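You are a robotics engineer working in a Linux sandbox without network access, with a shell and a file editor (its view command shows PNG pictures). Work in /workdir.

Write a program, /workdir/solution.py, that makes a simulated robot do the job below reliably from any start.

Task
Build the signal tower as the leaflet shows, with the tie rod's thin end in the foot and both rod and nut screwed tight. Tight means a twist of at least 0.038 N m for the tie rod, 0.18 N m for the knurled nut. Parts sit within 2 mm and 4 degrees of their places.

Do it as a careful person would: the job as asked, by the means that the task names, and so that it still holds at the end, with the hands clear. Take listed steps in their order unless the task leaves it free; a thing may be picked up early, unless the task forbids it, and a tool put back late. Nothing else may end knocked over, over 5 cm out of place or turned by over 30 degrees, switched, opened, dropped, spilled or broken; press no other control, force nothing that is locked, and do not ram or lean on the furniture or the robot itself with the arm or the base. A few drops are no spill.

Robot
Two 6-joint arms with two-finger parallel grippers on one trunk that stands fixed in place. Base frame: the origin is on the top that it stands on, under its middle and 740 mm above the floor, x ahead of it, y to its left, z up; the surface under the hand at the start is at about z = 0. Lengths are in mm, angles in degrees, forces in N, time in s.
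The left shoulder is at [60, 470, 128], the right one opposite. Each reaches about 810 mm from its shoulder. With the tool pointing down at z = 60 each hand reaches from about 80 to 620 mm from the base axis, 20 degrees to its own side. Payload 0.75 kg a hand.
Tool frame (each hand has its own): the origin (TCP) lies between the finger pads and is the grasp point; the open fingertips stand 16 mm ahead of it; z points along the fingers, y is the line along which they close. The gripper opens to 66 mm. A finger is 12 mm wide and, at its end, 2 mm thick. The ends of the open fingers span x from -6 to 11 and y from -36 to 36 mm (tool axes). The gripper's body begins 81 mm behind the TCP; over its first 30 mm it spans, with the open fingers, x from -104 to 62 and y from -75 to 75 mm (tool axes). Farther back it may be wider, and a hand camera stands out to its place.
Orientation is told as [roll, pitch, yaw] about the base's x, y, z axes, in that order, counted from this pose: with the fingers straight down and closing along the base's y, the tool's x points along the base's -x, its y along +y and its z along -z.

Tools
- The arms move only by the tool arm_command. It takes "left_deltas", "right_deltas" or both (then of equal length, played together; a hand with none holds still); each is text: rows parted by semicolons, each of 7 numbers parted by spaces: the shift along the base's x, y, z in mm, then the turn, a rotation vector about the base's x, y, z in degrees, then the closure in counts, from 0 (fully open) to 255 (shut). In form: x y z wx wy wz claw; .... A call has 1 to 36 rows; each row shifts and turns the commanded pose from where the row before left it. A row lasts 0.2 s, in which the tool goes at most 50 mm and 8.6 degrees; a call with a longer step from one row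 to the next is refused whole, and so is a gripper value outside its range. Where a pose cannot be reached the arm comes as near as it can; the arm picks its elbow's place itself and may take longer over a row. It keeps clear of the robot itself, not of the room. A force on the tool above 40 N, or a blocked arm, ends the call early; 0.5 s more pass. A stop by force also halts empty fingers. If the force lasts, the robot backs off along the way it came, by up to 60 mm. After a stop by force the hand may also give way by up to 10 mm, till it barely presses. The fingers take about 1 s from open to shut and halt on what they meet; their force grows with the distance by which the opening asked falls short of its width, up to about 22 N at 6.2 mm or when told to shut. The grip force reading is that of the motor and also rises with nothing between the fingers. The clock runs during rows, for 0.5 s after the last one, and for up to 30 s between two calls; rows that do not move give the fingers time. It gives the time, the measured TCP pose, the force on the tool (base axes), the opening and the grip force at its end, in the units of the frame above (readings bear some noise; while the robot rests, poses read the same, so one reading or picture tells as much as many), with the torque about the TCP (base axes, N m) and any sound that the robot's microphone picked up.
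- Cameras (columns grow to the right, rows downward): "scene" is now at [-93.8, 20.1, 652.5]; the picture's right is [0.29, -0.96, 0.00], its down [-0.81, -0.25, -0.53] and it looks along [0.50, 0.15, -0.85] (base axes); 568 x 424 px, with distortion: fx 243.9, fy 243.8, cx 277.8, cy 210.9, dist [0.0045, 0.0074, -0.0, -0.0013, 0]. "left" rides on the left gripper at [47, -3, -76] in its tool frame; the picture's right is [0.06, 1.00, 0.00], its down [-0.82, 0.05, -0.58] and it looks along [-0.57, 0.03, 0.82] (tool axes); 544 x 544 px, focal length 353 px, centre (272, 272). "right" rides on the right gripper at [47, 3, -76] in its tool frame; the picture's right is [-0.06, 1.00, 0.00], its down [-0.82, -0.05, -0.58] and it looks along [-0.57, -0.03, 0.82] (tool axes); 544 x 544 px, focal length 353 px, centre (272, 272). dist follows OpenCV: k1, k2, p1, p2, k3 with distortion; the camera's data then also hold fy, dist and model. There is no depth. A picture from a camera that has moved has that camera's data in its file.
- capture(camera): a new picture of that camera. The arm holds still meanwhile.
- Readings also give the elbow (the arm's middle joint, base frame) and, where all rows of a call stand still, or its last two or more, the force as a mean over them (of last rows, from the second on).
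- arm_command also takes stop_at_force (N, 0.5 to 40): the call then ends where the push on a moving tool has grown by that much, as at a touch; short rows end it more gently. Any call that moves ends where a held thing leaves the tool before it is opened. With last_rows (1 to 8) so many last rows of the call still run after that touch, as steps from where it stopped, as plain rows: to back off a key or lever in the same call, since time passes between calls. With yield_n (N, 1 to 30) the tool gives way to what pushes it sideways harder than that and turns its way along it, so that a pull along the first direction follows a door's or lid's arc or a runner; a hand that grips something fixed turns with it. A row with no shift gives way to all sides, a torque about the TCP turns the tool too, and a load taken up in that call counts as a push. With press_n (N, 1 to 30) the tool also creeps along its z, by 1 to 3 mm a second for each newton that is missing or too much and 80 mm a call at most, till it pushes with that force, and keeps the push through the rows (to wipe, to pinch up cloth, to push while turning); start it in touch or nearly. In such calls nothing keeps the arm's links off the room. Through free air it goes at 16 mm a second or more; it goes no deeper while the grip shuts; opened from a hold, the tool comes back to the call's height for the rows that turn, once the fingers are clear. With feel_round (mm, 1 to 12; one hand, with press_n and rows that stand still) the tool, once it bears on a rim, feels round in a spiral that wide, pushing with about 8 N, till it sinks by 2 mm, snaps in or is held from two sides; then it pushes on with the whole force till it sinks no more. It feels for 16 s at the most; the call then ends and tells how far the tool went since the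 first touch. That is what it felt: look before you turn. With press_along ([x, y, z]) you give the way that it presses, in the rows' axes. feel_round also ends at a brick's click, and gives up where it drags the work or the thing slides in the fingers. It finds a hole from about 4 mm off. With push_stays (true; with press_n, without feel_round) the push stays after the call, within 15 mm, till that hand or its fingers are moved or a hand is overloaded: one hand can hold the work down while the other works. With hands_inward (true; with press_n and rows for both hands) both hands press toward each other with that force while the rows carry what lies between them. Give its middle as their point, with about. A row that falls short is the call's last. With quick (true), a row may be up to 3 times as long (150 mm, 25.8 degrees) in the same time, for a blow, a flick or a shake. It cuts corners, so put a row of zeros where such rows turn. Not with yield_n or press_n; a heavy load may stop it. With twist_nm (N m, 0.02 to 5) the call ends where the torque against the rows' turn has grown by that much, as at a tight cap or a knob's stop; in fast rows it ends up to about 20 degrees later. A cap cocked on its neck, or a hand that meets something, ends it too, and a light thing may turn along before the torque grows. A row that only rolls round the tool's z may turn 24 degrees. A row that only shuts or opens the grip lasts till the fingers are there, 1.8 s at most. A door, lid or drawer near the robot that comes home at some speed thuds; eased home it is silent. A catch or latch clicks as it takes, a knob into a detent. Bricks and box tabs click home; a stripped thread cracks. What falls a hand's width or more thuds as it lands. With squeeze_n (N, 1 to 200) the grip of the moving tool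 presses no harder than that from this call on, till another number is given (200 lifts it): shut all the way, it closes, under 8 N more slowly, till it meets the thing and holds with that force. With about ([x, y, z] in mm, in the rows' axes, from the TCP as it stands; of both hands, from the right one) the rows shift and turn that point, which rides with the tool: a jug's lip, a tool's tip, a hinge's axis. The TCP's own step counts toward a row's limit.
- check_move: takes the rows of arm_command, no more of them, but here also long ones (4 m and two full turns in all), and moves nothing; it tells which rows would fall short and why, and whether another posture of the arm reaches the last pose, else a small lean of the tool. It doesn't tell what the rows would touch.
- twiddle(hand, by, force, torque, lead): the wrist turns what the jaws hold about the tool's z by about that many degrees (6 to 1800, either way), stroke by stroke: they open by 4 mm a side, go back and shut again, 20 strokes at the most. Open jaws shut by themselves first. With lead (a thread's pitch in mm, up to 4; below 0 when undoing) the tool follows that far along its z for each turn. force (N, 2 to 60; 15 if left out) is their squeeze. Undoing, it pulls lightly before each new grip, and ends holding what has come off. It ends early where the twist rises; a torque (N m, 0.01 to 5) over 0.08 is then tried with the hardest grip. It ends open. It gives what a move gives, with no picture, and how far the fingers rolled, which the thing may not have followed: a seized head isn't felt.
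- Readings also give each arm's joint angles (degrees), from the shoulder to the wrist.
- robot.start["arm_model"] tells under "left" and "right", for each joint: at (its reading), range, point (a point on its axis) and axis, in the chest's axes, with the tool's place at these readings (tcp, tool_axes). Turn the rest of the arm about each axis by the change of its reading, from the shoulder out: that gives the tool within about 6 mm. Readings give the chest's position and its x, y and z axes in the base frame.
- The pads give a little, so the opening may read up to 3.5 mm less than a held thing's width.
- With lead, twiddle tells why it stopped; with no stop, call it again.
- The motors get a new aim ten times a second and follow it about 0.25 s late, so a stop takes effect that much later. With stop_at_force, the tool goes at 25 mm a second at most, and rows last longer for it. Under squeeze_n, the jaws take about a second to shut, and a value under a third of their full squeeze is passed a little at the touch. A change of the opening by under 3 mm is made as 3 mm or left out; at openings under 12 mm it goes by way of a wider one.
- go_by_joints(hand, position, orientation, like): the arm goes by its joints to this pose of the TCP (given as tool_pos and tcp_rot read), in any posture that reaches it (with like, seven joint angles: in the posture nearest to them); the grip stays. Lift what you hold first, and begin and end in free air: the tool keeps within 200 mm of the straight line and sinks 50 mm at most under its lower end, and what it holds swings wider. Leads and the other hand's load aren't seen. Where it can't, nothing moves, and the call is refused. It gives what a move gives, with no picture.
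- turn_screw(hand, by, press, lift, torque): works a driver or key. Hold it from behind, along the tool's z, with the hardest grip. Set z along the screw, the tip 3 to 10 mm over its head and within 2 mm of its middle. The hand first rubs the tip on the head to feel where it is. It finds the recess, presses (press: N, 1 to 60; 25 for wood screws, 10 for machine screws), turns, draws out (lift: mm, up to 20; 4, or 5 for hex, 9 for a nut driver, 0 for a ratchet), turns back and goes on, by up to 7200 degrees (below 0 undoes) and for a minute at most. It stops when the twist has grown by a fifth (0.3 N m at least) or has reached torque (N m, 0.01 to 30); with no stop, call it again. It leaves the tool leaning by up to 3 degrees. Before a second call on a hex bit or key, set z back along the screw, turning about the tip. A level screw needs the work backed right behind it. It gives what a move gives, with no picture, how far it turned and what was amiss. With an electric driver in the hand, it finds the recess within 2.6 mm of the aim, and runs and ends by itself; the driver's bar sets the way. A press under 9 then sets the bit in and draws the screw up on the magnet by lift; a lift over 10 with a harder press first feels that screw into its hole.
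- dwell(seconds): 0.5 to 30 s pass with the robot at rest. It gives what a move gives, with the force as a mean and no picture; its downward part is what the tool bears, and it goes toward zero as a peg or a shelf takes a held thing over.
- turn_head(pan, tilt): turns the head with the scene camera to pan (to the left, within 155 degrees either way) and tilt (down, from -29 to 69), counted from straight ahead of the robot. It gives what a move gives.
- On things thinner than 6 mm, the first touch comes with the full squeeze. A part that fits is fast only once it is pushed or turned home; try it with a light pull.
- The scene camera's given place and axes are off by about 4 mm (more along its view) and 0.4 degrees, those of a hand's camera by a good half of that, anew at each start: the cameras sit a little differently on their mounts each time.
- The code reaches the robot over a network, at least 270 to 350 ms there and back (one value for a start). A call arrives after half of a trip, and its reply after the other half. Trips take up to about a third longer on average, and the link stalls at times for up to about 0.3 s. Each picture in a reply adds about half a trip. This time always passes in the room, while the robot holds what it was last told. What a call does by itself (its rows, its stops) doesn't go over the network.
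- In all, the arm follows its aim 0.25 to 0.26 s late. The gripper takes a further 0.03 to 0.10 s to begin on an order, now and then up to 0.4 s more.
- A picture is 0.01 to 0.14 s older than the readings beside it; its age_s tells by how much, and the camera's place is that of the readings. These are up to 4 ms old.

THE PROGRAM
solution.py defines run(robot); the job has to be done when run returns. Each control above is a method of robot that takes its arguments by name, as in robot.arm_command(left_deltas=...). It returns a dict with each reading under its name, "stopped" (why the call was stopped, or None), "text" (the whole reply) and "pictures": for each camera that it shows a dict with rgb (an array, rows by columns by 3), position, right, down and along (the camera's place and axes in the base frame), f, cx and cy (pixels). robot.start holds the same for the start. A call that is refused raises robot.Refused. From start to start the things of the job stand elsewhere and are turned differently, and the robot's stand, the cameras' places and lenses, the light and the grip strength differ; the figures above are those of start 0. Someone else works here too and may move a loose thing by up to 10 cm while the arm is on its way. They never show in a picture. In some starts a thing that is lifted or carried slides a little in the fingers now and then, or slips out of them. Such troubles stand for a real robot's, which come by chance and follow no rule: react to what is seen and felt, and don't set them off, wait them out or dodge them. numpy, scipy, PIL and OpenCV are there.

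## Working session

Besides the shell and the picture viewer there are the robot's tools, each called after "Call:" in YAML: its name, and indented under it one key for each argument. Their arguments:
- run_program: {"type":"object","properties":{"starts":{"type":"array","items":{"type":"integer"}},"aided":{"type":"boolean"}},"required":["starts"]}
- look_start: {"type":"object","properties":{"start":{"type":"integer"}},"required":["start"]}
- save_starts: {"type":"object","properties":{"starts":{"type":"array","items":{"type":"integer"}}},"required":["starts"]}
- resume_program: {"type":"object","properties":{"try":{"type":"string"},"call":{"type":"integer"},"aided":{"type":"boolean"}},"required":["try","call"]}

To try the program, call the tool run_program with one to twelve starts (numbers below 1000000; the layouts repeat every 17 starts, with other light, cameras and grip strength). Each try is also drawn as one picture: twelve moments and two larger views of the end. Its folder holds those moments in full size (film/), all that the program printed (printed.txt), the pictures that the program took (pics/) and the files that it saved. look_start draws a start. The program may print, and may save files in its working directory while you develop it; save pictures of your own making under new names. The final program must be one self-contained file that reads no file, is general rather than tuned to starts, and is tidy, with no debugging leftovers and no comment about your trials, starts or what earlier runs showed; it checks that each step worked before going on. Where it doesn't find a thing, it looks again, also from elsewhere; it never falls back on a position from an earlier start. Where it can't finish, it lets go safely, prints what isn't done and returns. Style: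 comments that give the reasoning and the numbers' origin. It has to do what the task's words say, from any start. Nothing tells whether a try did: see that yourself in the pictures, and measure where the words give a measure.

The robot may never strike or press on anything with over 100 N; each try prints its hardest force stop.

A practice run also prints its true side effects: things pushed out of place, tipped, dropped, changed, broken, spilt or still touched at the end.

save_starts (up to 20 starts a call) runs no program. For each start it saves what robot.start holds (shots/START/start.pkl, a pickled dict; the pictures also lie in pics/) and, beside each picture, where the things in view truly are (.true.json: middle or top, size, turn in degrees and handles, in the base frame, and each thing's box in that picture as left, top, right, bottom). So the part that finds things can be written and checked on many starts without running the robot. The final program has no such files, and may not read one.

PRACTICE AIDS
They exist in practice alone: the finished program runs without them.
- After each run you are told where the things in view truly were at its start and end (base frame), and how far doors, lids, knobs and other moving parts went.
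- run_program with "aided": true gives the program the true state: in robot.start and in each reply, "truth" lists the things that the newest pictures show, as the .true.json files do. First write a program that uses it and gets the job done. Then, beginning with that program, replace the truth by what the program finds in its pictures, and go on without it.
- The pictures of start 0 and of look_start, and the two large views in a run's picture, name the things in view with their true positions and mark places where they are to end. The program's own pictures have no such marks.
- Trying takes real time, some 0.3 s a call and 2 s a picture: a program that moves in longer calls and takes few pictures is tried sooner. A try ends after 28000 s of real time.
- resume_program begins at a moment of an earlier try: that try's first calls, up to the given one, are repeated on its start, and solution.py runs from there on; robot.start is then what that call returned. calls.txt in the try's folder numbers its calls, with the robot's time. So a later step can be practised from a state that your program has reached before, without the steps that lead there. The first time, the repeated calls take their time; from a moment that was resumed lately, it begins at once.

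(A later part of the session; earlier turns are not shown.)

```bash
cd /workdir; cat src/60_survey.py src/35_kit.py
```

```text
# ---------------------------------------------------------------------------------- knowing where things are

class Survey(Workplace):
    """Keeps track of the tower and of the loose parts."""

    def __init__(self, robot):
        super().__init__(robot)
        self.tower = None                   # the pose of the foot's underside
        self.built = []                     # names of the parts that are on it
        self.done = []                      # and of those that are also screwed tight, if they need it
        self.parts = {}                     # the loose parts whose places are known, by name
        self.seen_in = {}                   # the view that last showed each of them
        self.rod_is_sure = False            # whether the loose rod's thin end is known

    # ---- the tower

    def set_tower(self, point):
        self.tower = shift([*point[:2], BOARD_TOP])
        top = max([FOOT.height] + [SEATS[name] + SHAPES[name].height for name in self.built[1:8]])
        self.room.things.update(base=(self.tower, FOOT.radius, 0, 18), stack=(self.tower, TIER.radius + 1, 0, top))
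        self.room.things.pop("mast", None)
        if self.built:
            self.room.things["mast"] = (self.tower, NUT.radius if "nut" in self.built else ROD.radius, 0, ROD_TOP + 10)

    def tower_shape(self):
        """The tower as far as it is built; the shiny rod and the nut, whose heights vary, are left out."""
        return Shape.stack([(FOOT, 0)] + [(SHAPES[name], SEATS[name]) for name in self.built[1:8]])

    def see_tower(self, view, reach=20):
        """Measure the tower in a view: it is loose, and a touch moves it. Returns its pose, or None."""
        shape, spread = self.tower_shape(), [3, 3, 1, 0.2]
        pose, score = fit_shape(shape, self.tower, [view], spread)
        if score < 0.6:
            pose, score = max((pose, score), *locate(shape, [self.tower], view, reach, spread), key=lambda fit: fit[1])
        trace("tower", round(score, 2), origin(pose) - origin(self.tower), axis_of(pose)[:2] * 57.3)  # dev
        if score < 0.4:
            return None
        self.set_tower(origin(pose))
        return pose

    def find_kit(self):
        """Find the board and the foot with the scene camera."""
        for pan, tilt in ((0, 62), (0, 50), (20, 58), (-20, 58)):
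            self.read(self.robot.turn_head(pan=pan, tilt=tilt))
            board, foot, score = find_board(View(self.robot.capture(camera="scene")["pictures"]["scene"], self.casts["scene"]))
            if score > 0.25:
                return board, origin(foot)
        raise Failed("the board and the foot were not found")

    def calibrate(self, arm):
        """Look at the board from many postures until the arm's model is good; returns the views."""
        board, foot, side = origin(self.room.board), origin(self.tower), Y * arm.side
        # First the board's far end and its near edge, which fix all six ways a camera can be off; then the foot.
        aims = [(board + 60 * X + 300 * side, 300, 20), (board - 120 * X + 300 * side, 300, 20), (board - 120 * X + 130 * side, 300, 20),
                (board + 70 * X + 130 * side, 300, 20), (foot, 240, 35), (foot, 200, 40), (foot, 260, 40)]
        views = []
        for target, distance, slant in aims * 2:
            qs = self.viewpoints(arm, np.tile(target, (600, 1)), 0.9 * distance, 1.1 * distance, slant)
            qs = qs[np.argsort(np.abs(qs - arm.q).max(1))[:40]]
            # The posture about which the model knows least, without going far for it.
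            gains = [np.linalg.slogdet(arm.expect_camera(q)[1])[1] - np.abs(q - arm.q).max() / 25 for q in qs]
            if gains:
                self.travel(arm, qs[np.argmax(gains)])
                views.append(self.look(arm))
            for view in views:
                view.pose = arm.camera(view.q, arm.errors)
            if self.landmark is None and len(arm.sightings) >= 4 and target is foot and self.see_tower(views[-1]) is not None:
                self.set_tower(origin(fit_shape(FOOT, self.tower, views[2:], [2, 2, 0.05, 0.02])[0]))
                self.landmark = self.tower
            if len(arm.sightings) >= len(aims) and self.landmark is not None:
                self.park(arm)
                return views
        raise Failed(f"the {arm.name} camera could not be calibrated on the board")

    def prepare(self):
        """Find the board, which fixes the frame of the whole job, calibrate both arms on it and find the parts."""
        self.room.board = find_board(View(self.robot.start["pictures"]["scene"], self.casts["scene"]))[0]
        for arm in self.arms:
            self.park(arm)
        self.room.board, foot = self.find_kit()
        self.set_tower(foot)
        for k, point in enumerate(apply(self.room.board, np.array(RESTS_AT))):
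            self.room.things[f"rest {k}"] = (along(point + Z * 20, X @ self.room.board[:3, :3].T), 8, -17, 17)
        views = [view for arm in self.arms for view in self.calibrate(arm)]
        self.landmark = None
        self.scan(views)
        self.search("rod", views)

    # ---- the loose parts

    def note(self, name, pose, view):
        self.parts[name], self.seen_in[name] = Part(SHAPES[name], pose), view
        self.room.put(name, *self.parts[name])
        trace("found", name, apply(inv(self.room.board), SHAPES[name].middle(pose)[None])[0], round(angle(axis_of(pose), Z)))  # dev

    def forget(self, name):
        if name in self.parts:
            self.hint = SHAPES[name].middle(self.parts.pop(name).pose)
            del self.room.things[name]

    def missing(self):
        return [name for name in SEARCH_ORDER if name not in self.parts and name not in self.built]

    def uncluttered(self, view, wanted=None):
        """A copy of the view without the robot, the leaflet, the tower and the known parts other than the wanted one."""
        view = view.copy()
        for name, (pose, radius, low, high) in self.room.things.items():
            if name != wanted and not name.startswith("rest"):
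                for z in np.arange(low, high, 100.0):       # in pieces, as the top may lie behind the camera
                    view.hide(cylinder_hull(pose, radius + 2, z, min(z + 100, high)))
        for arm in self.arms:
            view.hide(cylinder_hull(shift(origin(arm.nominal_base) * [1, 1, 0]), 112, 0, 130))
        view.hide(apply(self.room.board, LEAFLET))
        return view

    def scan(self, views):
        """Look through pictures for the parts that are missing."""
        board, names = self.room.board, [name for name in self.missing() if name != "rod"]
        spots = [(*spot, view) for view in views for spot in likely_spots(self.uncluttered(view), names)] if names else []
        for name in names:
            best = (0.6, None, None)
            for _, _, point, view in sorted((spot for spot in spots if spot[0] == name), key=lambda spot: -spot[1]):
                clear = self.uncluttered(view)
                if best[0] < 0.75 and clear.sees(clear.project(point[None]))[0]:
                    pose, score = recognise(name, clear, point, board)
                    middle = SHAPES[name].middle(pose)[None]
                    if score > best[0] and has_colour(clear, name, pose) and clear.sees(clear.project(middle))[0]:
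                        best = (score, pose, clear)
            if best[1] is not None:
                self.note(name, *best[1:])
        if "rod" not in self.built and not ("rod" in self.parts and self.rod_is_sure):
            for view in reversed(views):
                pose, score, sure = find_rod(self.uncluttered(view, "rod"), board)
                if score > 0.4 and (sure or "rod" not in self.parts or len(views) == 1):
                    self.note("rod", pose, view)
                    self.rod_is_sure = sure
                    if sure:
                        break

    def search(self, name, views=()):
        """Look round until the named part is known, and the others too if a few looks will do: they are in the way."""
        points = GRID[::10, ::10].reshape(-1, 3)
        points = points[(self.room.distance(points, ("floor", *self.parts)) > 5) & (norm(np.abs(points[:, :2]) - SHOULDER[:2]) > 130)]
        weights = np.exp(-np.maximum(off_board(self.room.board, points), 0) / 60)
        if self.hint is not None:
            weights += 30 * np.exp(-(norm((points - self.hint)[:, :2]) / 100) ** 2)
        for view in views:
            weights[view.shows(points)] *= 0.1
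        for attempt in range(20):
            if name == "rod" and name in self.parts and not self.rod_is_sure:
                # Only a part of it may have been seen, so look at its line well beyond both ends.
                line = apply(self.parts[name].pose, np.linspace(-40, ROD.height + 40, 15)[:, None] * Z)
                view = self.watch(line, np.ones(len(line)), 230, 300, 20)
                self.forget(name)
            elif name not in self.parts or self.missing() and attempt < 8:
                view = self.watch(points, weights)
            else:
                return
            self.scan([view])
            weights[view.shows(points)] *= 0.1
            if attempt == 12 and name not in self.parts:    # another part may have been taken for it, or noted in its place
                for other in list(self.parts):
                    self.forget(other)
        raise Failed(f"the {name} was not found")

    def confirm(self, name, view):
        """Measure a part anew in a close view; if it is no longer there, forget it and look for it in that view."""
        shape, pose = self.parts[name]
        middle, clear = shape.middle(pose), self.uncluttered(view, name)
        if shape is ROD:
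            # This view does not show both ends, so only the rod's line is taken from it.
            seen, score, _ = find_rod(clear, self.room.board)
            way = axis_of(seen) * np.sign(axis_of(seen) @ axis_of(pose))
            now = origin(seen) + way * ((middle - origin(seen)) @ way)
            there = score > 0.2 and norm(now - middle) < 4 and angle(way, axis_of(pose)) < 3
            seen = along(now - way * ROD.height / 2, way)
        else:
            seen, score = recognise(name, clear, middle, self.room.board, self.seen_in[name])
            there = score > 0.45 and norm(shape.middle(seen) - middle) < 12
        trace("confirm", name, round(score, 2), shape.middle(seen) - middle, there)  # dev
        if there:
            self.note(name, seen, clear)
        else:
            self.forget(name)
            self.scan([view])
        return there


# ---------------------------------------------------------------------------------- the kit

# All sizes of the kit are measured in hand-camera pictures taken from many sides.
BOARD_TOP = 9.0
BOARD_HALF = np.array([140.0, 320.0])           # the wood; its short side runs along the board's x
MAT_HALF = np.array([134.0, 314.05])            # the blue mat on it
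LINE_HALF = np.array([128.85, 308.8])           # the thin white line on the mat
SLOT = np.array([106.0, -178.0, 25.0])          # the middle of a rod that lies in the board's two wooden rests
RESTS_AT = [SLOT * [1, 1, 0] + Y * y for y in (52, -76)]
# The leaflet's corners, with 60 mm to spare on either side: it stands loose behind the board.
LEAFLET = np.array([(x, y, z) for x, z in ((172, 0), (275, 265), (370, 0)) for y in (-270, 270)], float)

FOOT = Shape([[(0, 0), (57.8, 0), (57.8, 14.6), (14, 17.6), (14, 33.5), (25, 33.5), (25.1, 54), (22, 54), (21.1, 52.8),
               (21.1, 47.6), (4.2, 47.6), (3, 46.5), (3, 35), (0, 35)]],
             [(57.82, 2), (57.84, 14.6), (25.1, 54), (21.1, 52.8), (21.07, 47.6), (3, 46.5), (25, 33.5)], [(25.05, 34, 53)])
TIER = Shape([[(7, 0), (20, 0), (20.5, 6), (25, 6), (25, 33), (22, 33), (21, 32), (21, 27), (4.35, 27), (4.35, 3)]],
             [(25, 33), (20.96, 32), (16.85, 27.3), (7.3, 27.1), (4.35, 26.7), (25, 6.2), (20, 0)], [(25, 7, 32)])
BUZZER = Shape(TIER.sections, [(24.9, 33), (20.9, 32.1), (20.9, 27.2), (4.3, 26.75), (24.9, 6.2), (20, 0)], [(24.9, 7, 32)])
COVER = Shape([[(7, 0), (20, 0), (20.5, 5.7), (25, 5.7), (25.1, 15), (21, 19), (4.35, 19), (4.35, 3)]],
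              [(21, 19), (25.1, 15), (25, 5.7), (4.1, 19), (20, 0)], [(25.05, 6, 15)])
NUT = Shape([[(4.2, 0), (8.5, 0), (8.5, 5), (12.6, 5), (12.6, 16), (4.2, 16)]],
            [(12.6, 16), (4.15, 16), (12.55, 5.2), (8.5, 0), (4.2, 0)], [(12.6, 6, 15), (8.5, 0.5, 4.5)])
ROD = Shape([[(0, 0), (1.7, 0), (2.85, 1.3), (2.85, 9), (4, 9), (4, 186.7), (3.8, 203.2), (3.1, 204), (0, 204)]],
            [(2.85, 1.3), (4, 9), (3.9, 186.7), (3.75, 203.2)], [(4, 10, 186), (2.85, 2, 8), (3.8, 188, 202)])

# The leaflet's order, and where each part's underside ends up above the foot's: the rod's shoulder
# comes down on the floor of the foot's recess, and each tier adds 27 mm.
SHAPES = {"rod": ROD, "buzzer": BUZZER, "white": TIER, "blue": TIER, "green": TIER, "orange": TIER, "red": TIER,
          "cover": COVER, "nut": NUT}
SEATS = dict(zip(SHAPES, [38.6, 48, 75, 102, 129, 156, 183, 210.3, 229.3]))
HOLE = 47.6                                     # height of the floor in which the foot's thread begins
ROD_TOP = SEATS["rod"] + ROD.height


def rectangle(half, height, step):
    """Points round a rectangle, and the outward normal at each."""
    points, normals = [], []
    for k in (0, 1):
        t = np.arange(-half[1 - k] + step, half[1 - k] - step / 2, step)
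        for out in np.eye(3)[k] * np.array([[-1], [1]]):
            points.append(out * half[k] + t[:, None] * np.eye(3)[1 - k] + Z * height)
            normals.append(np.tile(out, (len(t), 1)))
    return np.vstack(points), np.vstack(normals)


def foot_outline(foot, eye):
    """Points where the foot's base borders on the mat as seen from the eye, and normals that lead off the mat."""
    out = circle(60)
    facing = out @ (eye - origin(foot)) > FOOT.radius
    return origin(foot) + out * FOOT.radius + Z * np.where(facing, 2, 14.6)[:, None], -out


def border_score(view, tones, poses, points, normals, width):
    """How well the mat ends at the points, for each of several camera poses."""
    on, off = (view.project(points + k * width * normals, poses) for k in (-1, 1))
    step = np.clip(tones[view.index(off)] - tones[view.index(on)], -0.12, 0.12) / 0.12
    return ((step - 0.3) * (view.sees(on) & view.sees(off))).sum(-1)


def find_board(view):
    """The poses of the board and of the foot on it in a scene picture, good to a few millimetres."""
    tones = warmth(cv2.GaussianBlur(view.rgb, (0, 0), 1.5))

    def search(pose, points, normals, spans, width):
        grid = np.meshgrid(*[np.arange(-span, span + 1e-6, step) for span, step in spans])
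        poses = pose @ shift(np.stack([grid[0].ravel(), grid[1].ravel(), 0 * grid[0].ravel()], 1)) @ turn(2, grid[2].ravel())
        scores = border_score(view, tones, inv(poses) @ view.pose, points, normals, width)
        return poses[scores.argmax()], scores.max() / len(points)

    border = rectangle(MAT_HALF, BOARD_TOP, 25)
    board, _ = search(shift([280, 0, 0]), *border, [(200, 20), (240, 20), (24, 4)], 20)
    board, board_score = search(board, *border, [(24, 4), (24, 4), (4, 1)], 10)
    board, _ = search(board, *rectangle(MAT_HALF, BOARD_TOP, 8), [(4, 1), (4, 1), (1, 0.2)], 3)
    foot = board @ shift(Z * BOARD_TOP)
    foot, foot_score = search(foot, *foot_outline(np.eye(4), origin(inv(foot) @ view.pose)), [(84, 6), (264, 6), (0, 1)], 12)
    foot, _ = search(foot, *foot_outline(np.eye(4), origin(inv(foot) @ view.pose)), [(8, 1), (8, 1), (0, 1)], 5)
    return board, foot, min(board_score, foot_score)


def register(view, covariance, board, foot, rng):
    """Measure a hand camera's pose from the board's lines and, if given, the foot.

    view.pose and covariance tell what to expect. Returns the pose and its information matrix, or
    None where the picture shows too little of them.
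    """
    expected, prior = view.pose, inv(covariance * 4)
    eye = origin(expected)

    def steep(points, normals):
        """Those points of the board that are seen from 30 degrees above it or more."""
        points, normals = apply(board, points), normals @ board[:3, :3].T
        keep = unit(eye - points)[:, 2] > 0.5
        return points[keep], normals[keep]

    borders = {"wood": steep(*rectangle(MAT_HALF, BOARD_TOP - 0.2, 6))}
    if foot is not None:
        borders["dark"] = foot_outline(foot, eye)
    points, normals = (np.concatenate(part)[::2] for part in zip(*borders.values()))
    borders["line"] = steep(*rectangle(LINE_HALF, BOARD_TOP, 6))
    if view.sees(view.project(points)).sum() < 10:
        return None

    # Far off, the mat's colour leads the way: draw poses, keep the best and draw closer round them.
    x, spread = np.zeros(6), covariance * 2
    doubt = np.sqrt(np.trace(covariance[3:, 3:])) * 4.5 + np.sqrt(np.trace(covariance[:3, :3]))      # mm on the board
    tones = warmth(cv2.GaussianBlur(view.rgb, (0, 0), 1.5))
    for width in (w for w in (24, 16, 10, 6, 4, 3) if w < 1.5 * doubt):
        draws = rng.multivariate_normal(x, spread, 1000)
        scores = border_score(view, tones, expected @ twist(draws), points, normals, width)
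        best = draws[np.argsort(np.einsum("ni,ij,nj->n", draws, prior, draws) - scores)[:40]]
        x, spread = best.mean(0), 1.5 * np.cov(best.T) + 0.03 * spread

    # The white line and the foot's rings have neighbours a few pixels off, so they come in last.
    trial = copy.copy(view)
    for reach in (14, 8, 5, 3, 2, 2):
        trial.pose = expected @ twist(x)
        matches = []
        for kind, (points, outward) in borders.items():
            if len(points) and kind != ("line" if reach > 3 else "dark"):
                seen, found, pixels, normals = trial.snap(points, np.cross(Z, outward), reach, kind)
                # A true stretch of edge lies about equally far off at neighbouring points.
                off = ((pixels - trial.project(points)) * normals).sum(1)
                alike = sum(np.roll(found, k) & (np.abs(np.roll(off, k) - off) < 0.5 + reach / 10) for k in (-2, -1, 1, 2))
                matches.append((points, seen, found & (alike >= 2), pixels, normals))
        if foot is not None and reach <= 3:
            points, tangents = FOOT.edges(foot, trial, 6)
            matches.append((points, *trial.snap(points, tangents, reach)))
        points, seen, found, pixels, normals = (np.concatenate(m) for m in zip(*matches))
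        points, pixels, normals = points[found], pixels[found], normals[found]
        x, r, H = descend(lambda x: ((view.project(points, expected @ twist(x)) - pixels) * normals).sum(1),
                          x, prior, max(reach / 2.5, 0.7))
    good = (np.abs(r) < 0.7).sum()
    if good < max(40, 0.45 * seen.sum(), 0.8 * found.sum()):
        return None
    return expected @ twist(x), H
```

```bash
cd /workdir; cat src/30_view.py src/37_find.py
```

```text
# ---------------------------------------------------------------------------------- pictures

def colour_cast(picture):
    """A camera's tint, from the robot's own neutral black: it fills a tenth or more of any picture."""
    pixels = cv2.blur(picture["rgb"], (5, 5)).reshape(-1, 3).astype(float)
    grey = pixels[np.argsort(pixels.sum(1))[len(pixels) // 50:len(pixels) // 8]].mean(0)
    return grey / grey.mean()


def warmth(rgb):
    """Red against blue: about -0.17 on the board's mat, 0 on grey and 0.25 on wood."""
    return (rgb[..., 0] - rgb[..., 2]) / (rgb[..., 0] + rgb[..., 2] + 30)


class View:
    """A picture, freed of its tint, with its camera's pose (columns: right, down, along)."""

    def __init__(self, picture, cast):
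        self.rgb = (picture["rgb"] / cast).astype(np.float32)
        self.focal = np.array([picture["f"], picture.get("fy", picture["f"])])
        self.centre = np.array([picture["cx"], picture["cy"]]) - 0.5
        if "dist" in picture:
            self.rgb = cv2.undistort(self.rgb, self.lens, np.array(picture["dist"], float))
        u, _, vt = np.linalg.svd(np.array([picture[k] for k in ("right", "down", "along")], float).T)
        self.pose = shift(np.array(picture["position"], float))
        self.pose[:3, :3] = u @ vt
        # The root evens out the contrast of edges in light and dark places.
        self.image = cv2.GaussianBlur(np.sqrt(self.rgb / 255), (0, 0), 0.8)
        self.free = np.ones(self.rgb.shape[:2], np.uint8)

    @property
    def lens(self):
        return np.array([[self.focal[0], 0, self.centre[0]], [0, self.focal[1], self.centre[1]], [0, 0, 1]])

    def project(self, points, pose=None):
        """Pixels of the points; those behind the camera land far outside the picture."""
        c = apply(inv(self.pose if pose is None else pose), points)
        return np.where(c[..., 2:] > 15, c[..., :2] / np.maximum(c[..., 2:], 15) * self.focal + self.centre, -1e4)

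    def on_plane(self, pixels, height):
        rays = np.c_[(pixels - self.centre) / self.focal, np.ones(len(pixels))] @ self.pose[:3, :3].T
        eye = origin(self.pose)
        return eye + rays * ((height - eye[2]) / np.minimum(rays[:, 2], -1e-3))[:, None]

    def flat(self, image, plane, size, cell):
        """A map of the plane's xy, size mm wide round its origin, filled from an image of this view."""
        count = np.round(np.array(size) / cell).astype(int)
        to_camera = (inv(self.pose) @ plane @ shift(np.r_[-(count - 1) / 2 * cell, 0]))[:3, [0, 1, 3]] * [cell, cell, 1]
        return cv2.warpPerspective(image, self.lens @ to_camera, tuple(count), flags=cv2.INTER_LINEAR | cv2.WARP_INVERSE_MAP)

    def index(self, pixels):
        height, width = self.free.shape
        i = np.clip(np.round(pixels), 0, [width - 1, height - 1]).astype(int)
        return i[..., 1], i[..., 0]

    def sees(self, pixels):
        inside = ((pixels > 4) & (pixels < np.array(self.free.shape[::-1]) - 5)).all(-1)
        return inside & (self.free[self.index(pixels)] > 0)

    def shows(self, points, pose=None):
        """Which points lie near and steep enough below the camera, and 25 mm inside the free picture."""
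        ray = origin(self.pose if pose is None else pose)[..., None, :] - points
        margin = cv2.distanceTransform(np.pad(self.free, 1), cv2.DIST_L2, 3)[1:-1, 1:-1][self.index(self.project(points, pose))]
        return (margin * norm(ray) > 25 * self.focal[0]) & (norm(ray) < 420) & (ray[..., 2] > 0.7 * norm(ray))

    def copy(self):
        """The same picture with a mask of its own."""
        view = copy.copy(self)
        view.free = self.free.copy()
        return view

    def inside(self, points):
        """A mask of the free pixels in the convex hull of the points."""
        mask, pixels = np.zeros_like(self.free), self.project(points)
        pixels = pixels[pixels[:, 0] > -1e4]
        if len(pixels) > 2:
            cv2.fillConvexPoly(mask, cv2.convexHull(np.round(pixels).astype(np.int32)), 1)
        return mask & self.free

    def hide(self, points):
        self.free -= self.inside(points)

    def brightness(self):
        """That of the mat or the table, which fill most of the picture and are about equally bright in blue."""
        return np.percentile(self.rgb[::4, ::4, 2], 75) / 255

    def hsv(self):
        return cv2.split(cv2.cvtColor(self.image ** 2, cv2.COLOR_RGB2HSV))

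    def edge_maps(self):
        """For each of eight directions, how clear an edge across it lies at or next to each pixel (0 to 1)."""
        gx, gy = (cv2.Sobel(self.image, -1, *order, scale=1 / 8) for order in ((1, 0), (0, 1)))
        xx, xy, yy = (cv2.GaussianBlur((a * b).sum(2), (0, 0), 0.6) for a, b in ((gx, gx), (gx, gy), (gy, gy)))
        maps = []
        for c, s, _ in circle(16)[:8].tolist():
            across = c * c * xx + 2 * c * s * xy + s * s * yy
            ahead, behind = (cv2.warpAffine(across, np.array([[1, 0, k * c], [0, 1, k * s]]), across.shape[::-1]) for k in (-1, 1))
            # Only the ridge counts, and only within 27 degrees of the direction.
            ridge = np.sqrt(np.maximum(across - 4 * (xx + yy - across), 0)) * (across >= np.maximum(ahead, behind))
            clear = np.clip((ridge - 0.006) / 0.014, 0, 1)
            maps.append(cv2.GaussianBlur(cv2.dilate(clear, np.ones((3, 3))), (0, 0), 0.7))
        return np.array(maps)

    def slide(self, points, tangents, reach):
        """The shift, up to reach pixels, at which most of the points lie on edges of their direction,
        and that share of them."""
        pixels = self.project(points)
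        ahead = self.project(points + 0.1 * tangents) - pixels
        directions = np.round(np.arctan2(-ahead[:, 0], ahead[:, 1]) * 8 / np.pi).astype(int) % 8
        seen = self.sees(pixels)
        votes = np.zeros((2 * reach + 1, 2 * reach + 1), np.float32)
        for k, (u, v) in zip(directions[seen].tolist(), (np.round(pixels[seen]).astype(int) - reach).tolist()):
            window = self.edge_maps[k, max(v, 0):v + 2 * reach + 1, max(u, 0):u + 2 * reach + 1]
            votes[max(-v, 0):, max(-u, 0):][:window.shape[0], :window.shape[1]] += window
        return np.array(np.unravel_index(votes.argmax(), votes.shape))[::-1] - reach, votes.max() / (seen.sum() + 10)

    def snap(self, points, tangents, reach, kind="edge"):
        """Look across each point, up to reach pixels off, for any "edge", a thin bright "line", or
        the blue mat on the tangent's left with "wood" or something "dark" on its right.

        Returns which points are in sight, which found one, and their pixels and normals.
        """
        pixels = self.project(points)
        ahead = unit(self.project(points + 0.1 * tangents) - pixels)
        normals = ahead[:, ::-1] * [1, -1]
        t = np.arange(-reach - 2, reach + 2.01, 0.5)
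        samples = pixels[:, None] + t[:, None] * normals[:, None]
        profile = sum(cv2.remap(self.image, (samples + k * ahead[:, None]).astype(np.float32), None, cv2.INTER_CUBIC,
                                borderMode=cv2.BORDER_REPLICATE) for k in (-1, 0, 1)) / 3
        slope = profile[:, 5:-3] - profile[:, 3:-5]
        curve = strength = norm(slope)
        if kind == "line":
            light = profile.sum(2)
            curve = light[:, 4:-4]
            strength = (curve - np.maximum(light[:, :-8], light[:, 8:])) * 0.75
        elif kind != "edge":
            beside, mat = profile[:, :-8], profile[:, 8:]
            if kind == "wood":
                right_kind = (beside[..., 0] > beside[..., 1]) & (beside[..., 1] > beside[..., 2] + 0.01)
            else:
                right_kind = beside[..., 2] < 0.9 * mat[..., 2]
            strength = np.where(right_kind & (mat[..., 2] > mat[..., 0] + 0.02), strength * 0.6, 0)
        t = t[4:-4]
        peaks = np.zeros_like(curve)
        peaks[:, 1:-1] = np.where((curve[:, 1:-1] >= curve[:, :-2]) & (curve[:, 1:-1] > curve[:, 2:]), strength[:, 1:-1], 0)
        # Of the clear peaks the nearest wins; 0.012 is about three times the pictures' grain.
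        k = np.clip((np.clip(peaks, 0, 0.05) ** 0.7 * np.exp(-(t / reach) ** 2)).argmax(1), 1, len(t) - 2)
        rows = np.arange(len(k))
        a, b, c = curve[rows, k - 1], curve[rows, k], curve[rows, k + 1]
        off = t[k] + 0.5 * np.clip((a - c) / (2 * (a - 2 * b + c) - 1e-9), -1, 1)
        seen = self.sees(pixels)
        return seen, seen & (peaks[rows, k] > 0.012), pixels + normals * off[:, None], normals


def descend(distances, x, prior, scale, rounds=3):
    """Robust Gauss-Newton on pixel distances, with prior as the information about x = 0.

    Returns x, the distances left and the information that they hold.
    """
    for _ in range(rounds):
        r, J = jacobian(distances, x)
        weight = 1 / (1 + (r / scale) ** 2) ** 2
        H = J.T @ (J * weight[:, None])
        x = x - np.linalg.solve(H + prior, J.T @ (weight * r) + prior @ x)
    return x, distances(x), H


class Shape:
    """A turned part: its sections as (radius, height) corners, the circular edges that show well,
    and the cylinders (radius, from, to) whose outline shows. Heights count from its underside."""

    def __init__(self, sections, rings, walls):
        self.sections = [np.array(section, float) for section in sections]
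        self.rings, self.walls = rings, walls
        self.radius, self.height = np.vstack(self.sections).max(0)
        solid = np.zeros((int(self.height * 4) + 18, int(self.radius * 4) + 10), np.uint8)     # 0.25 mm cells
        for section in self.sections:
            cv2.fillPoly(solid, [np.round((section + [0, 2]) * 4).astype(np.int32)], 1)
        self.solid = cv2.erode(solid, np.ones((5, 5), np.uint8)) > 0

    @staticmethod
    def stack(parts):
        """One shape from several on a common axis, given as (shape, height of its underside)."""
        return Shape([section + [0, z] for shape, z in parts for section in shape.sections],
                     [(r, h + z) for shape, z in parts for r, h in shape.rings],
                     [(r, low + z, high + z) for shape, z in parts for r, low, high in shape.walls])

    def middle(self, pose):
        return origin(pose) + axis_of(pose) * self.height / 2

    def hull(self, pose, margin=0.0):
        return cylinder_hull(pose, self.radius + margin, -margin, self.height + margin)

    def outline(self, pose):
        """Points whose hull is the tightest round the part."""
        return apply(pose, np.vstack([circle(24) * r + Z * z for r, z in np.vstack(self.sections)]))

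    def edges(self, pose, view, spacing=4.0):
        """Points about spacing pixels apart on the edges that the view can see, with their tangents."""
        eye = apply(inv(pose), origin(view.pose)[None])[0]
        step = spacing * norm(eye - Z * self.height / 2) / view.focal[0]
        points, tangents = [], []
        for r, z in self.rings:
            a = np.linspace(0, 2 * np.pi, int(np.clip(2 * np.pi * r / step, 10, 100)), endpoint=False)
            points.append(np.c_[r * np.cos(a), r * np.sin(a), z + 0 * a])
            tangents.append(np.c_[-np.sin(a), np.cos(a), 0 * a])
        out = np.hypot(eye[0], eye[1])
        for r, low, high in self.walls:
            if out > 1.3 * r:
                z = np.linspace(low, high, int(np.clip((high - low) * out / norm(eye) / step, 1, 60)) + 2)[1:-1]
                for a in np.arctan2(eye[1], eye[0]) + np.arccos(r / out) * np.array([-1, 1]):
                    points.append(np.c_[r * np.cos(a) + 0 * z, r * np.sin(a) + 0 * z, z])
                    tangents.append(np.tile(Z, (len(z), 1)))
        points, tangents = np.vstack(points), np.vstack(tangents)
        rays = points[:, None] + unit(eye - points)[:, None] * np.r_[1:8:0.7, 8:np.hypot(2 * self.radius, self.height):2.5][:, None]
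        r = np.minimum(np.hypot(rays[..., 0], rays[..., 1]) * 4 + 0.5, self.solid.shape[1] - 1).astype(int)
        z = np.clip((rays[..., 2] + 2) * 4 + 0.5, 0, self.solid.shape[0] - 1).astype(int)
        visible = ~self.solid[z, r].any(1)
        return apply(pose, points[visible]), tangents[visible] @ pose[:3, :3].T


def fit_shape(shape, pose, views, spread, reaches=(6, 3, 2)):
    """Move a shape until its edges lie on those in the views.

    spread tells how far off the pose may be: mm along its x, y and z, then degrees of lean.
    Returns the pose and its score: the share of its visible edges that the pictures bear out.
    """
    pivot = pose @ shift(Z * shape.height / 2)
    prior = np.diag(np.r_[spread[:3], spread[3], spread[3]] ** -2.0)

    def moved(x):
        return pivot @ twist(np.r_[x, 0]) @ shift(-Z * shape.height / 2)

    x = np.zeros(5)
    for reach in reaches:
        matches, in_sight = [], 0
        for view in views:
            points, tangents = shape.edges(moved(x), view)
            if len(points):
                seen, found, pixels, normals = view.snap(points, tangents, reach)
                matches.append((view, apply(inv(moved(x)), points[found]), pixels[found], normals[found]))
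                in_sight += seen.sum()
        if sum(len(m[1]) for m in matches) < 12:
            return pose, 0.0

        def distances(x):
            return np.concatenate([((v.project(apply(moved(x), p)) - at) * n).sum(1) for v, p, at, n in matches])

        x, r, _ = descend(distances, x, prior, max(reach / 3, 0.6))
    return moved(x), (np.abs(r) < 0.8).sum() / in_sight


def locate(shape, poses, view, reach, spread, tries=3):
    """Try a shape in each of the poses, slid level by up to reach mm, and fit the most promising.

    Returns their poses and scores.
    """
    trials = []
    for pose in poses:
        middle = shape.middle(pose)
        scale = view.focal[0] / norm(middle - origin(view.pose))
        offset, share = view.slide(*shape.edges(pose, view, 5), int(reach * scale) + 1)
        trials.append((share, shift(view.on_plane(view.project(middle[None]) + offset, middle[2])[0] - middle) @ pose))
    trials.sort(key=lambda trial: -trial[0])
    return [fit_shape(shape, pose, [view], spread, (3, 2, 2)) for _, pose in trials[:tries]]


# ---------------------------------------------------------------------------------- finding the parts

Part = collections.namedtuple("Part", "shape pose")

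# How a part can rest, as (lean, number of headings): level, on the board's edge, on its side, upside down.
RESTS = [(0, 1), (17, 6), (33, 10), (90, 60), (163, 6), (180, 1)]
# Hue, its tolerance and the least saturation; wood has the nut's hue and the mat the blue tier's, but paler.
COLOURS = {"red": (357, 13, 0.45), "orange": (23, 10, 0.58), "green": (138, 25, 0.35), "blue": (222, 14, 0.5), "nut": (45, 12, 0.5)}
# The coloured parts come first: their white insides would pass for a white part.
SEARCH_ORDER = [*COLOURS, "buzzer", "white", "cover", "rod"]
LOOKALIKES = {"white": "cover", "cover": "white"}
# The work top within the arms' reach as a map of 2 mm cells, at about the parts' mid height.
GRID = np.stack(np.meshgrid(np.arange(-60, 560, 2.0), np.arange(-520, 520, 2.0), [22.0]), -1)[:, :, 0]


def off_board(board, points):
    """How far the points lie outside the board's edge; < 0 on the board."""
    return (np.abs(apply(inv(board), points)[..., :2]) - BOARD_HALF).max(-1)


def floor(board, points):
    """The height of what lies under the points: the board or the table."""
    return np.where(off_board(board, points) < 0, BOARD_TOP, 0.0)


def colour_mask(view, name):
    """The free pixels that have the named part's colour."""
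    hue, saturation, value = view.hsv
    if name in COLOURS:
        middle, tolerance, least = COLOURS[name]
        mask = (np.abs(wrap(hue - middle)) < tolerance) & (saturation > least)
    else:
        mask = (saturation < 0.2) & ((value < 0.62 * view.brightness) == (name == "buzzer"))
    return mask.astype(np.float32) * view.free


def has_colour(view, name, pose):
    """Whether the named part's colour shows at this pose; a coloured tier may be mostly white from above."""
    inside = view.inside(SHAPES[name].hull(pose, -2))
    return (colour_mask(view, name) * inside).sum() > (0.22 if name in COLOURS else 0.65) * inside.sum() + 20


def likely_spots(view, names):
    """A few (name, likelihood, point) where these parts may lie: the colour is right, and edges run all ways."""
    pixels = view.project(GRID).astype(np.float32)
    free = view.sees(pixels)
    if not free.any():
        return
    x, y, width, height = cv2.boundingRect(free.astype(np.uint8))
    grid, pixels, free = (m[y:y + height, x:x + width] for m in (GRID, pixels, free))
    image, shown = cv2.remap(view.image, pixels, None, cv2.INTER_LINEAR), view.shows(grid)
    gx, gy = (cv2.Sobel(image, -1, *order, scale=1 / 8) for order in ((1, 0), (0, 1)))
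    tensor = np.stack([(a * b).sum(2) for a, b in ((gx, gx), (gx, gy), (gy, gy))], -1)
    strength = tensor[..., 0] + tensor[..., 2]
    tensor *= (free * strength / (strength ** 2 + 0.02 ** 4))[..., None]    # all edges over the grain count alike
    for name in names:
        sigma = SHAPES[name].radius / 3.5
        xx, xy, yy = cv2.split(cv2.GaussianBlur(tensor, (0, 0), sigma))
        colour = cv2.GaussianBlur(cv2.remap(colour_mask(view, name), pixels, None, cv2.INTER_LINEAR), (0, 0), sigma)
        likelihood = (xx + yy - np.hypot(xx - yy, 2 * xy)) * np.minimum(colour, 0.7) * shown
        for _ in range(3):
            row, column = np.unravel_index(likelihood.argmax(), likelihood.shape)
            if likelihood[row, column] > 0.1:
                yield name, likelihood[row, column], grid[row, column]
            cv2.circle(likelihood, (int(column), int(row)), int(3 * sigma), 0, -1)


def merit(view, name, pose, score):
    """How well a fit agrees with a picture: its score, how much of the edges at its place are its
    own, and how little of its colour lies beside it."""
    shape, own = SHAPES[name], np.zeros_like(view.free)
    own[view.index(view.project(shape.edges(pose, view, 2)[0]))] = 1
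    own = cv2.dilate(own, cv2.getStructuringElement(cv2.MORPH_ELLIPSE, (7, 7)))
    edges = view.edge_maps.max(0) * view.inside(shape.hull(pose, 1))
    colour = colour_mask(view, name) * view.inside(shape.hull(pose, 6)) * (name in COLOURS)
    stray = (colour * (1 - view.inside(shape.outline(pose)))).sum() / (colour.sum() + 1)
    return score + 0.8 * (edges * own).sum() / (edges.sum() + 1) - stray


def best_rest(name, view, point, board, earlier):
    """Try each way of resting near the point; returns the merit, score and pose of the best.

    earlier, a view or None, is asked as well: from two sides a lean or a flip shows best.
    """
    fits, shape, ground = [], SHAPES[name], floor(board, point[None])[0]
    for lean, count in RESTS:
        c, s = np.abs([np.cos(np.radians(lean)), np.sin(np.radians(lean))])
        middle = view.on_plane(view.project(point[None]), ground * (1 - s * c) + shape.radius * s * 0.9 + shape.height / 2 * c)[0]
        poses = shift(middle) @ turn(2, np.arange(count) * 360 / count) @ turn(1, lean) @ shift(-Z * shape.height / 2)
        for pose, score in locate(shape, poses, view, 1.1 * shape.radius, [3, 3, 3, 6], 2 + count // 12):
            merits = [merit(view, name, pose, score)]
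            if earlier:
                merits.append(merit(earlier, name, *fit_shape(shape, pose, [earlier], [1.5, 1.5, 1.5, 1.5], (4, 2, 2))))
            # A part leans only where its middle overhangs the board's edge, and is seldom not upright.
            lean = angle(axis_of(pose), Z)
            odd = 0.22 * (6 < lean % 90 < 84 and off_board(board, shape.middle(pose)[None])[0] < -6) + 0.04 * (lean > 60)
            fits.append((np.mean(merits) - odd, score, pose))
    return max(fits, key=lambda fit: fit[0])


def recognise(name, view, point, board, earlier=None):
    """The pose and score of the named part if it lies near the point; the score is 0 for its lookalike."""
    own, score, pose = best_rest(name, view, point, board, earlier)
    if score > 0.4 and name in LOOKALIKES and best_rest(LOOKALIKES[name], view, point, board, earlier)[0] > own:
        score = 0.0
    return pose, score


def steel(view, board):
    """How much each pixel looks like the rod (0 to 1): grey on the mat, or darker or lighter than the table round it.

    Edges do not serve here: the shiny rod's highlights are sharper than its outline.
    """
    rgb = cv2.GaussianBlur(view.rgb, (0, 0), 0.7)
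    pixels = np.indices(view.free.shape)[::-1].reshape(2, -1).T
    outside = off_board(board, view.on_plane(pixels, BOARD_TOP)).reshape(view.free.shape)
    tones, light = warmth(rgb), np.clip(rgb[..., 1], 0, 255).astype(np.uint8)
    mat = (outside < -8) & (view.free > 0)
    on_mat = (tones - np.median(tones[mat])) / 0.1 - 0.2 if mat.any() else 0
    on_table = np.abs(np.log((light + 10.0) / (cv2.medianBlur(light, 51) + 10.0))) / 0.3 - 0.2
    unlike = np.clip(on_mat * mat + on_table * (outside > 14), 0, 1) * (tones < 0.08)
    # What is hidden counts as half steel, so that a sliver of a finger next to its mask makes no rod.
    return np.where(view.free, unlike, 0.5).astype(np.float32)


def match_rod(view, image, plane, headings, size, cell):
    """Lay the rod's outline on a map of the plane; returns the best match and the pose of the rod's middle, x along it."""
    x, y = np.meshgrid(np.arange(-108, 108.1, cell), np.arange(-10, 10.1, cell))
    corners = ROD.sections[0][1:-1]
    radius = np.interp(x + ROD.height / 2, corners[:, 1], corners[:, 0], left=-cell, right=-cell)
    body = np.clip((radius - np.abs(y)) / cell + 0.5, 0, 1)
    template = ((body * 1.7 - 0.7) / body.sum()).astype(np.float32)
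    matches = []
    for frame in plane @ turn(2, headings):
        votes = cv2.matchTemplate(view.flat(image, frame, size, cell), template, cv2.TM_CCORR)
        _, best, _, at = cv2.minMaxLoc(votes)
        matches.append((best, frame @ shift(np.r_[(np.array(at) - (np.array(votes.shape[::-1]) - 1) / 2) * cell, 0])))
    return max(matches, key=lambda match: match[0])


def find_rod(view, board):
    """The lying rod's pose, how well it matches (0.8 in full view), and whether its thin end was told for sure."""
    image, middle = steel(view, board), view.on_plane(view.centre[None], 15)[0]
    _, pose = match_rod(view, image, shift(middle), np.arange(0, 180, 2.5), (620, 440), 2)

    def at_height(height):
        return shift(view.on_plane(view.project(origin(pose)[None]), height)[0] - origin(pose)) @ pose

    slot = inv(board @ shift(SLOT)) @ at_height(SLOT[2])
    on_rests = abs(slot[0, 3]) < 6 and abs(slot[1, 3]) < 100 and abs(slot[0, 0]) < 0.06
    pose = at_height(SLOT[2] if on_rests else floor(board, origin(pose)[None])[0] + ROD.radius)
    (worse, _), (score, pose) = sorted((match_rod(view, image, pose, way + np.arange(-2, 2.1, 0.25), (240, 30), 0.5)
                                        for way in (0, 180)), key=lambda match: match[0])
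    pose = pose @ turn(1, 90) @ shift(-Z * ROD.height / 2)
    # The thin end lacks about a hundredth of the outline's area, so half of that is a clear lead.
    ends = apply(pose, np.array([[0, 0, -6], [0, 0, ROD.height + 6]]))
    sure = score - worse > 0.003 and view.sees(view.project(ends)).all() and norm(ends - origin(view.pose)).max() < 380
    return pose, score, sure
```

```bash
cd /workdir; cat src/40_room.py; cat dev/go.py dev/hooks.py dev/harness.py dev/ed.py dev/build.sh dev/replay.py dev/q5.py; cat solution.py; cat dev/resume.txt
```

```text
# ---------------------------------------------------------------------------------- free space

def finger_corners(gap, side):
    """Corners of one finger's sections from tip to root, in the tool frame: (sections, 4, 3)."""
    #            z  x from  x to  thickness
    sections = [(18, -3, 8, 3), (8, -6, 11, 6), (-3, -8, 12, 9), (-16, -14, 17, 13), (-30, -21, 23, 18),
                (-45, -29, 29, 23), (-62, -30, 30, 30), (-78, -30, 30, 36)]
    return np.array([[(x, side * (gap / 2 + y), z) for x in (low, high) for y in (0, thick)]
                     for z, low, high, thick in sections], float)


def hand_balls(gap):
    """Balls (x, y, z, radius) that cover the hand, in the tool frame."""
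    fingers = np.vstack([finger_corners(gap, side).reshape(-1, 3) for side in (-1, 1)])
    rail = [(x, y, -93, 13) for x in (-12, 12) for y in np.linspace(-64, 64, 7)]
    camera = [(50, y, z, 8) for y in (-6, 6) for z in (-80, -90)] + [(34, 0, -92, 12)]
    bracket = [(x, y, z, 12) for y in (-11, 11) for x, z in ((-88, -106), (-93, -118), (-65, -104), (-40, -102))]
    motor = [(0, 0, z, 36) for z in (-125, -160, -200)]
    return np.vstack([np.c_[fingers, np.zeros(len(fingers))], rail, camera, bracket, motor])


def shape_balls(shape, pose):
    """Balls that cover a shape's outside."""
    if shape is ROD:
        points, radius = np.linspace(4, ROD.height - 4, 20)[:, None] * Z, ROD.radius
    else:
        a, radius = np.arange(10) * np.pi / 5, 2.0
        ring = np.c_[np.cos(a), np.sin(a), 0 * a] * (shape.radius - radius)
        points = np.r_[ring + Z * radius, ring + Z * (shape.height - radius)]
    return np.c_[apply(pose, points), np.full(len(points), radius)]


def arm_balls(arm, q, gap, load=None):
    """Centres and radii of the balls that cover an arm and its load at joint angles q."""
    elbow, _, tool = arm.links(q)
    balls = hand_balls(gap) if load is None else np.r_[hand_balls(gap), load]
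    forearm = apply(elbow, np.linspace(0, 250, 6)[:, None] * Z)
    upper = origin(arm.nominal_base) + (origin(elbow) - origin(arm.nominal_base))[..., None, :] * np.array([[0.5], [0.75]])
    return np.concatenate([apply(tool, balls[:, :3]), forearm, upper], -2), np.r_[balls[:, 3], [42] * 8]


def behind(points, eyes, pose, radius, height):
    """For each eye, which of the points an upright cylinder hides, or comes within 20 mm of hiding."""
    ray, foot = eyes[:, None] - points, origin(pose) - points
    share = (ray[..., :2] * foot[:, :2]).sum(-1) / ((ray[..., :2] ** 2).sum(-1) + 1e-9)
    share = np.clip(share, 0, np.clip((foot[:, 2] + height) / ray[..., 2], 0, 1))
    return norm((ray * share[..., None] - foot)[..., :2]) < radius + 20


TOWER = ("base", "stack", "mast")               # the cylinders that stand for the tower in a Room


class Room:
    """What the arms must keep off: upright and lying cylinders by name, the table and the leaflet."""

    def __init__(self):
        self.board = None
        # The head's post rises from a foot at the base's origin.
        self.things = {"post foot": (np.eye(4), 62, 0, 70), "post": (along(np.zeros(3), [-0.1, 0, 1]), 32, 0, 700)}

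    def put(self, name, shape, pose):
        self.things[name] = (pose, shape.radius, 0, shape.height)

    def distance(self, points, ignore=()):
        d = np.full(points.shape[:-1], np.inf)
        if "floor" not in ignore:
            d = points[..., 2] - floor(self.board, points)
        # The leaflet stands at least 15 mm behind the board; it is 420 mm wide and 265 mm high and
        # leans back by 25 degrees or more. It may stand off the middle, so room beside it counts less.
        x, y, z = np.moveaxis(apply(inv(self.board), points), -1, 0)
        front = (BOARD_HALF[0] + 15 - x) * np.cos(np.radians(25)) + z * np.sin(np.radians(25))
        d = np.minimum(d, np.maximum(front, np.maximum((np.abs(y) - 215) * 0.5, z - 270)))
        for name, (pose, radius, low, high) in self.things.items():
            if name not in ignore:
                p = apply(inv(pose), points)
                out, off = np.hypot(p[..., 0], p[..., 1]) - radius, np.maximum(low - p[..., 2], p[..., 2] - high)
                d = np.minimum(d, np.hypot(np.maximum(out, 0), np.maximum(off, 0)) + np.minimum(np.maximum(out, off), 0))
        return d


def comfort(q):
    """Degrees to the nearest joint limit or singular posture; < 0 out of reach.

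    The singular ones are the stretched elbow, the straight wrist and the wrist over the shoulder.
    """
    wrist_out = origin(chain(q * [0, 1, 1, 0, 0, 0])[1])[..., 0]
    singular = np.minimum(np.minimum(q[..., 2] - 14, q[..., 4] - 10), (wrist_out - 70) / 4)
    return np.nan_to_num(np.minimum(np.minimum(q - JOINT_MIN, JOINT_MAX - q).min(-1), singular), nan=-99)


JOINT_SWEEP = np.array([1, 1, 1, 0.5, 0.5, 0.3])        # the wrist's joints sweep less room than the others


def joint_line(a, b, step=2.0):
    return np.linspace(a, b, int(np.abs((b - a) * JOINT_SWEEP).max() / step) + 2)


def find_route(start, goal, clearance, rng):
    """The corners of a short way from start to goal whose straight legs stay clear, or None.

    It tries up to two corners, drawn at random round the two ends.
    """
    ends = np.array([start, goal])
    room_at_ends, least_comfort = clearance(ends), min(2, comfort(ends).min() - 1)

    def free(a, b):
        """Whether the leg keeps 22 mm off everything, or less near an end that is itself closer."""
        qs = joint_line(a, b)
        need = np.minimum(22, (room_at_ends - 1.5 + norm((qs[:, None] - ends) * JOINT_SWEEP)).min(1))
        return (comfort(qs) > least_comfort).all() and (clearance(qs) >= need).all()

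    def cost(route):
        legs = norm(np.diff(route, axis=0) * JOINT_SWEEP)
        return legs.sum() + 10 * (legs > 0).sum()           # a halt takes as long as some 10 degrees

    if free(start, goal):
        return [goal]
    for spread in (15, 25, 35):
        draws = ends[:, None] + rng.normal(size=(2, 80, 6)) * rng.uniform(3, spread, (2, 80, 1)) * [1, 1, 1, 1, 1, 0]
        outs, ins = ([end] + [q for q in near if free(end, q)] for end, near in zip(ends, draws))
        for route in sorted(([start, a, b, goal] for a in outs for b in ins), key=cost)[:400]:
            if free(route[1], route[2]):
                return [b for a, b in zip(route, route[1:]) if (a != b).any()]
    return None
import os
os.environ['OMP_NUM_THREADS']='1'; os.environ['OPENBLAS_NUM_THREADS']='1'
from harness import *
import hooks, tower
def run(robot):
    robot=Proxy(robot); hooks.S['robot']=robot; t0=time.process_time()
    try:
        if robot.start['time_s']>0:
            w=hooks.thaw(pickle.load(open(open('/workdir/dev/resume.txt').read().strip(),'rb'))); w.robot=robot; hooks.S['n']=w.call; w.read(robot.start)
        else:
            w=tower.Job(robot); w.prepare(); hooks.mark(w,'prepared')
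        w.build(); print('DONE',w.reply['time_s'],'cpu',round(time.process_time()-t0))
    except Exception as e:
        print('FAILED',repr(e)); hooks.trace(traceback.format_exc())
    finally: robot.save()
import pickle, copy, numpy as np, os
np.set_printoptions(precision=1,suppress=True,linewidth=200)
S=dict(robot=None,file=None,n=0)
def trace(*a):
    r=S['robot']
    if r is None: 
        if S.get('print'): print(*a)
        return
    if S['file'] is None: S['file']=open('trace.txt','w',buffering=1)
    t=[l[2]['time_s'] for l in r.log[-4:] if 'time_s' in l[2]]
    print(f"[{r.n+S['n']} {t[-1] if t else 0:.0f}]",*a,file=S['file'])
def slim(v):
    if v is None: return None
    v=copy.copy(v); v.image=None; v.__dict__.pop('edge_maps',None); v.__dict__.pop('hsv',None); v.rgb=np.clip(v.rgb.round(),0,255).astype('u1'); return v
def fat(v):
    import cv2
    if v is not None and v.image is None: v.rgb=v.rgb.astype('f4'); v.image=cv2.GaussianBlur(np.sqrt(v.rgb/255),(0,0),0.8)
    return v
def frozen(w,light=False):
    u=copy.copy(w); u.robot=None; u.seen_in={} if light else {k:slim(v) for k,v in w.seen_in.items()}; u.open_views={} if light else {k:slim(v) for k,v in w.open_views.items()}; u.reply={k:v for k,v in w.reply.items() if k!='pictures'}; return u
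def thaw(w):
    import tower as t
    for v in [*w.seen_in.values(),*w.open_views.values()]: fat(v)
    w.parts={n:t.Part(t.SHAPES[n],p.pose) for n,p in w.parts.items()}
    for a in w.arms:
        if a.load: a.load=t.Part(t.SHAPES[[n for n in t.SHAPES if n not in w.built][0]],a.load.pose)
    return w
def keep(w,views,name):
    r=S['robot']
    if r is not None: pickle.dump((frozen(w,True),[slim(v) for v in views]),open(f"view_{r.n+S['n']:04d}_{name}.pkl",'wb'))
def mark(w,name):
    r=S['robot']
    if r is None: return
    u=frozen(w); u.call=r.n+S['n']; pickle.dump(u,open(f'state_{name}.pkl','wb')); trace('==== CHECKPOINT',name)
import pickle, sys, os, time, traceback, copy
sys.path.insert(0,'/workdir/dev')
import numpy as np
np.set_printoptions(precision=2,suppress=True,linewidth=200)
class Proxy:
    def __init__(s,robot):
        s._r=robot; s.start=robot.start; s.Refused=robot.Refused; s.n=0; s.log=[('start',{},s._slim(robot.start))]
    def _slim(s,r):
        r=dict(r)
        if r.get('pictures'): r['pictures']={k:{a:b for a,b in v.items() if a!='rgb'} for k,v in r['pictures'].items()}
        return r
    def __getattr__(s,name):
        if name.startswith('__'): raise AttributeError(name)
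        def f(**kw):
            r=getattr(s._r,name)(**kw); s.n+=1; s.log.append((name,kw,s._slim(r))); return r
        return f
    def save(s): pickle.dump(s.log,open('log.pkl','wb'))
def truth(robot):
    t=robot.start['truth']; t=t['things'] if isinstance(t,dict) else t
    return {x['name']:x for x in t}
def checkpoint(w,name):
    r=w.robot; w.robot=None
    try: pickle.dump(w,open(f'state_{name}.pkl','wb'))
    finally: w.robot=r
    print('CHECKPOINT',name,'call',r.n,'t',w.reply['time_s'])
def restore(path,robot):
    w=pickle.load(open(path,'rb')); w.robot=robot; return w
def keep(w,view,name):
    v=copy.copy(view); v.image=None; v.rgb=np.clip(v.rgb.round(),0,255).astype('u1'); pickle.dump((v,[copy.deepcopy(a) for a in w.arms]),open(f'view_{name}.pkl','wb'))
def reshape(w):
    import tower as t
    for n,(sh,P) in list(getattr(w,'parts',{}).items()):
        w.parts[n]=(t.ROD if 'rod' in n else t.NUT if 'nut' in n else t.COVER if 'cover' in n else t.BUZZER if 'buzz' in n else t.TIER,P)
    for a,(sh,I) in list(w.loads.items()):
        w.loads[a]=({204:t.ROD,16:t.NUT,19:t.COVER}.get(int(sh.height),t.TIER if len(sh.rings)==7 else t.BUZZER),I)
    return w
def say(w,arm,tag=''):
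    from tower import origin
    r=w.reply; print(f"[{w.robot.n} t={r['time_s']}] {tag}",'tcp',origin(arm.tool()),'cmd-read',origin(arm.command)-np.array(r[arm.name+'_tool_pos']),'F',r[arm.name+'_wrist_force'],'M',r[arm.name+'_moment'],'gap',arm.gap,r['stopped'] or '')
def extra(r):
    return ' | '.join(l for l in r['text'].split('\n') if not any(l.startswith(k) for k in ('left_','right_','chest','head','time_s')))[:600]
def sub(f,*pairs):
    f='/workdir/src/'+f; s=open(f).read()
    for a,b in zip(pairs[::2],pairs[1::2]):
        assert s.count(a)==1,(f,a,s.count(a)); s=s.replace(a,b)
    open(f,'w').write(s)
def block(f,start,end,new):
    f='/workdir/src/'+f; s=open(f).read(); assert s.count(start)==1,(f,start); i=s.index(start); j=s.index(end,i) if end else len(s)
    open(f,'w').write(s[:i]+new+s[j:])
#!/bin/bash
cd /workdir; cat src/[0-9]*.py > dev/tower.py
from show import *
import hooks, json, tower, pic
class Fake:
    class Refused(Exception): pass
    def __init__(s): s.pic=None
    def capture(s,camera): return {'pictures':{camera:s.pic}}
def state(run,name):
    w=hooks.thaw(pickle.load(open(f'{run}/state_{name}.pkl','rb'))); w.robot=Fake(); return w
def picture(f):
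    d=json.load(open(f[:-4]+'.json')); d['rgb']=cv2.imread(f)[...,::-1].copy(); return d
_logs={}
def view_at(w,run,call):
    if run not in _logs: _logs[run]=(pickle.load(open(run+'/log.pkl','rb')),pic.picmap(run))
    log,m=_logs[run]; k=call
    while 'left_tool_pos' not in log[k][2]: k-=1
    w.read(log[k][2]); f=m[call]; w.robot.pic=picture(f)
    arm=w.arms['right' in os.path.basename(f)]
    return w.look(arm)
from replay import *
def things(r):
    t=r.get('truth') or []; t=t['things'] if isinstance(t,dict) else t
    return {x['name']:x for x in t}
if __name__=='__main__':
  for run in sys.argv[1:]:
    log=pickle.load(open(run+'/log.pkl','rb')); print(run)
    ks=[k for k,l in enumerate(log) if 'twist_nm' in l[1]]
    for k in ks:
        n,kw,r=log[k]; a='left' if 'left_deltas' in kw else 'right'; T=things(r); T0=things(log[k-1][2])
        print(k,kw['twist_nm'],'wrist',round(abs(r[a+'_joint angles'][-1]-log[k-1][2][a+'_joint angles'][-1])),'M',log[k-1][2][a+'_moment'][2],r[a+'_moment'][2],bool(r['stopped']),*[f"{m[-4:]} {T0[m].get('yaw')}>{T[m].get('yaw')} z{T[m]['centre'][2]}" for m in ('tie rod','knurled nut','tower foot') if m in T and m in T0])
  print(T['tie rod'])
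import sys; sys.path.insert(0,'/workdir/dev')
from go import runcat: dev/resume.txt: No such file or directory
```

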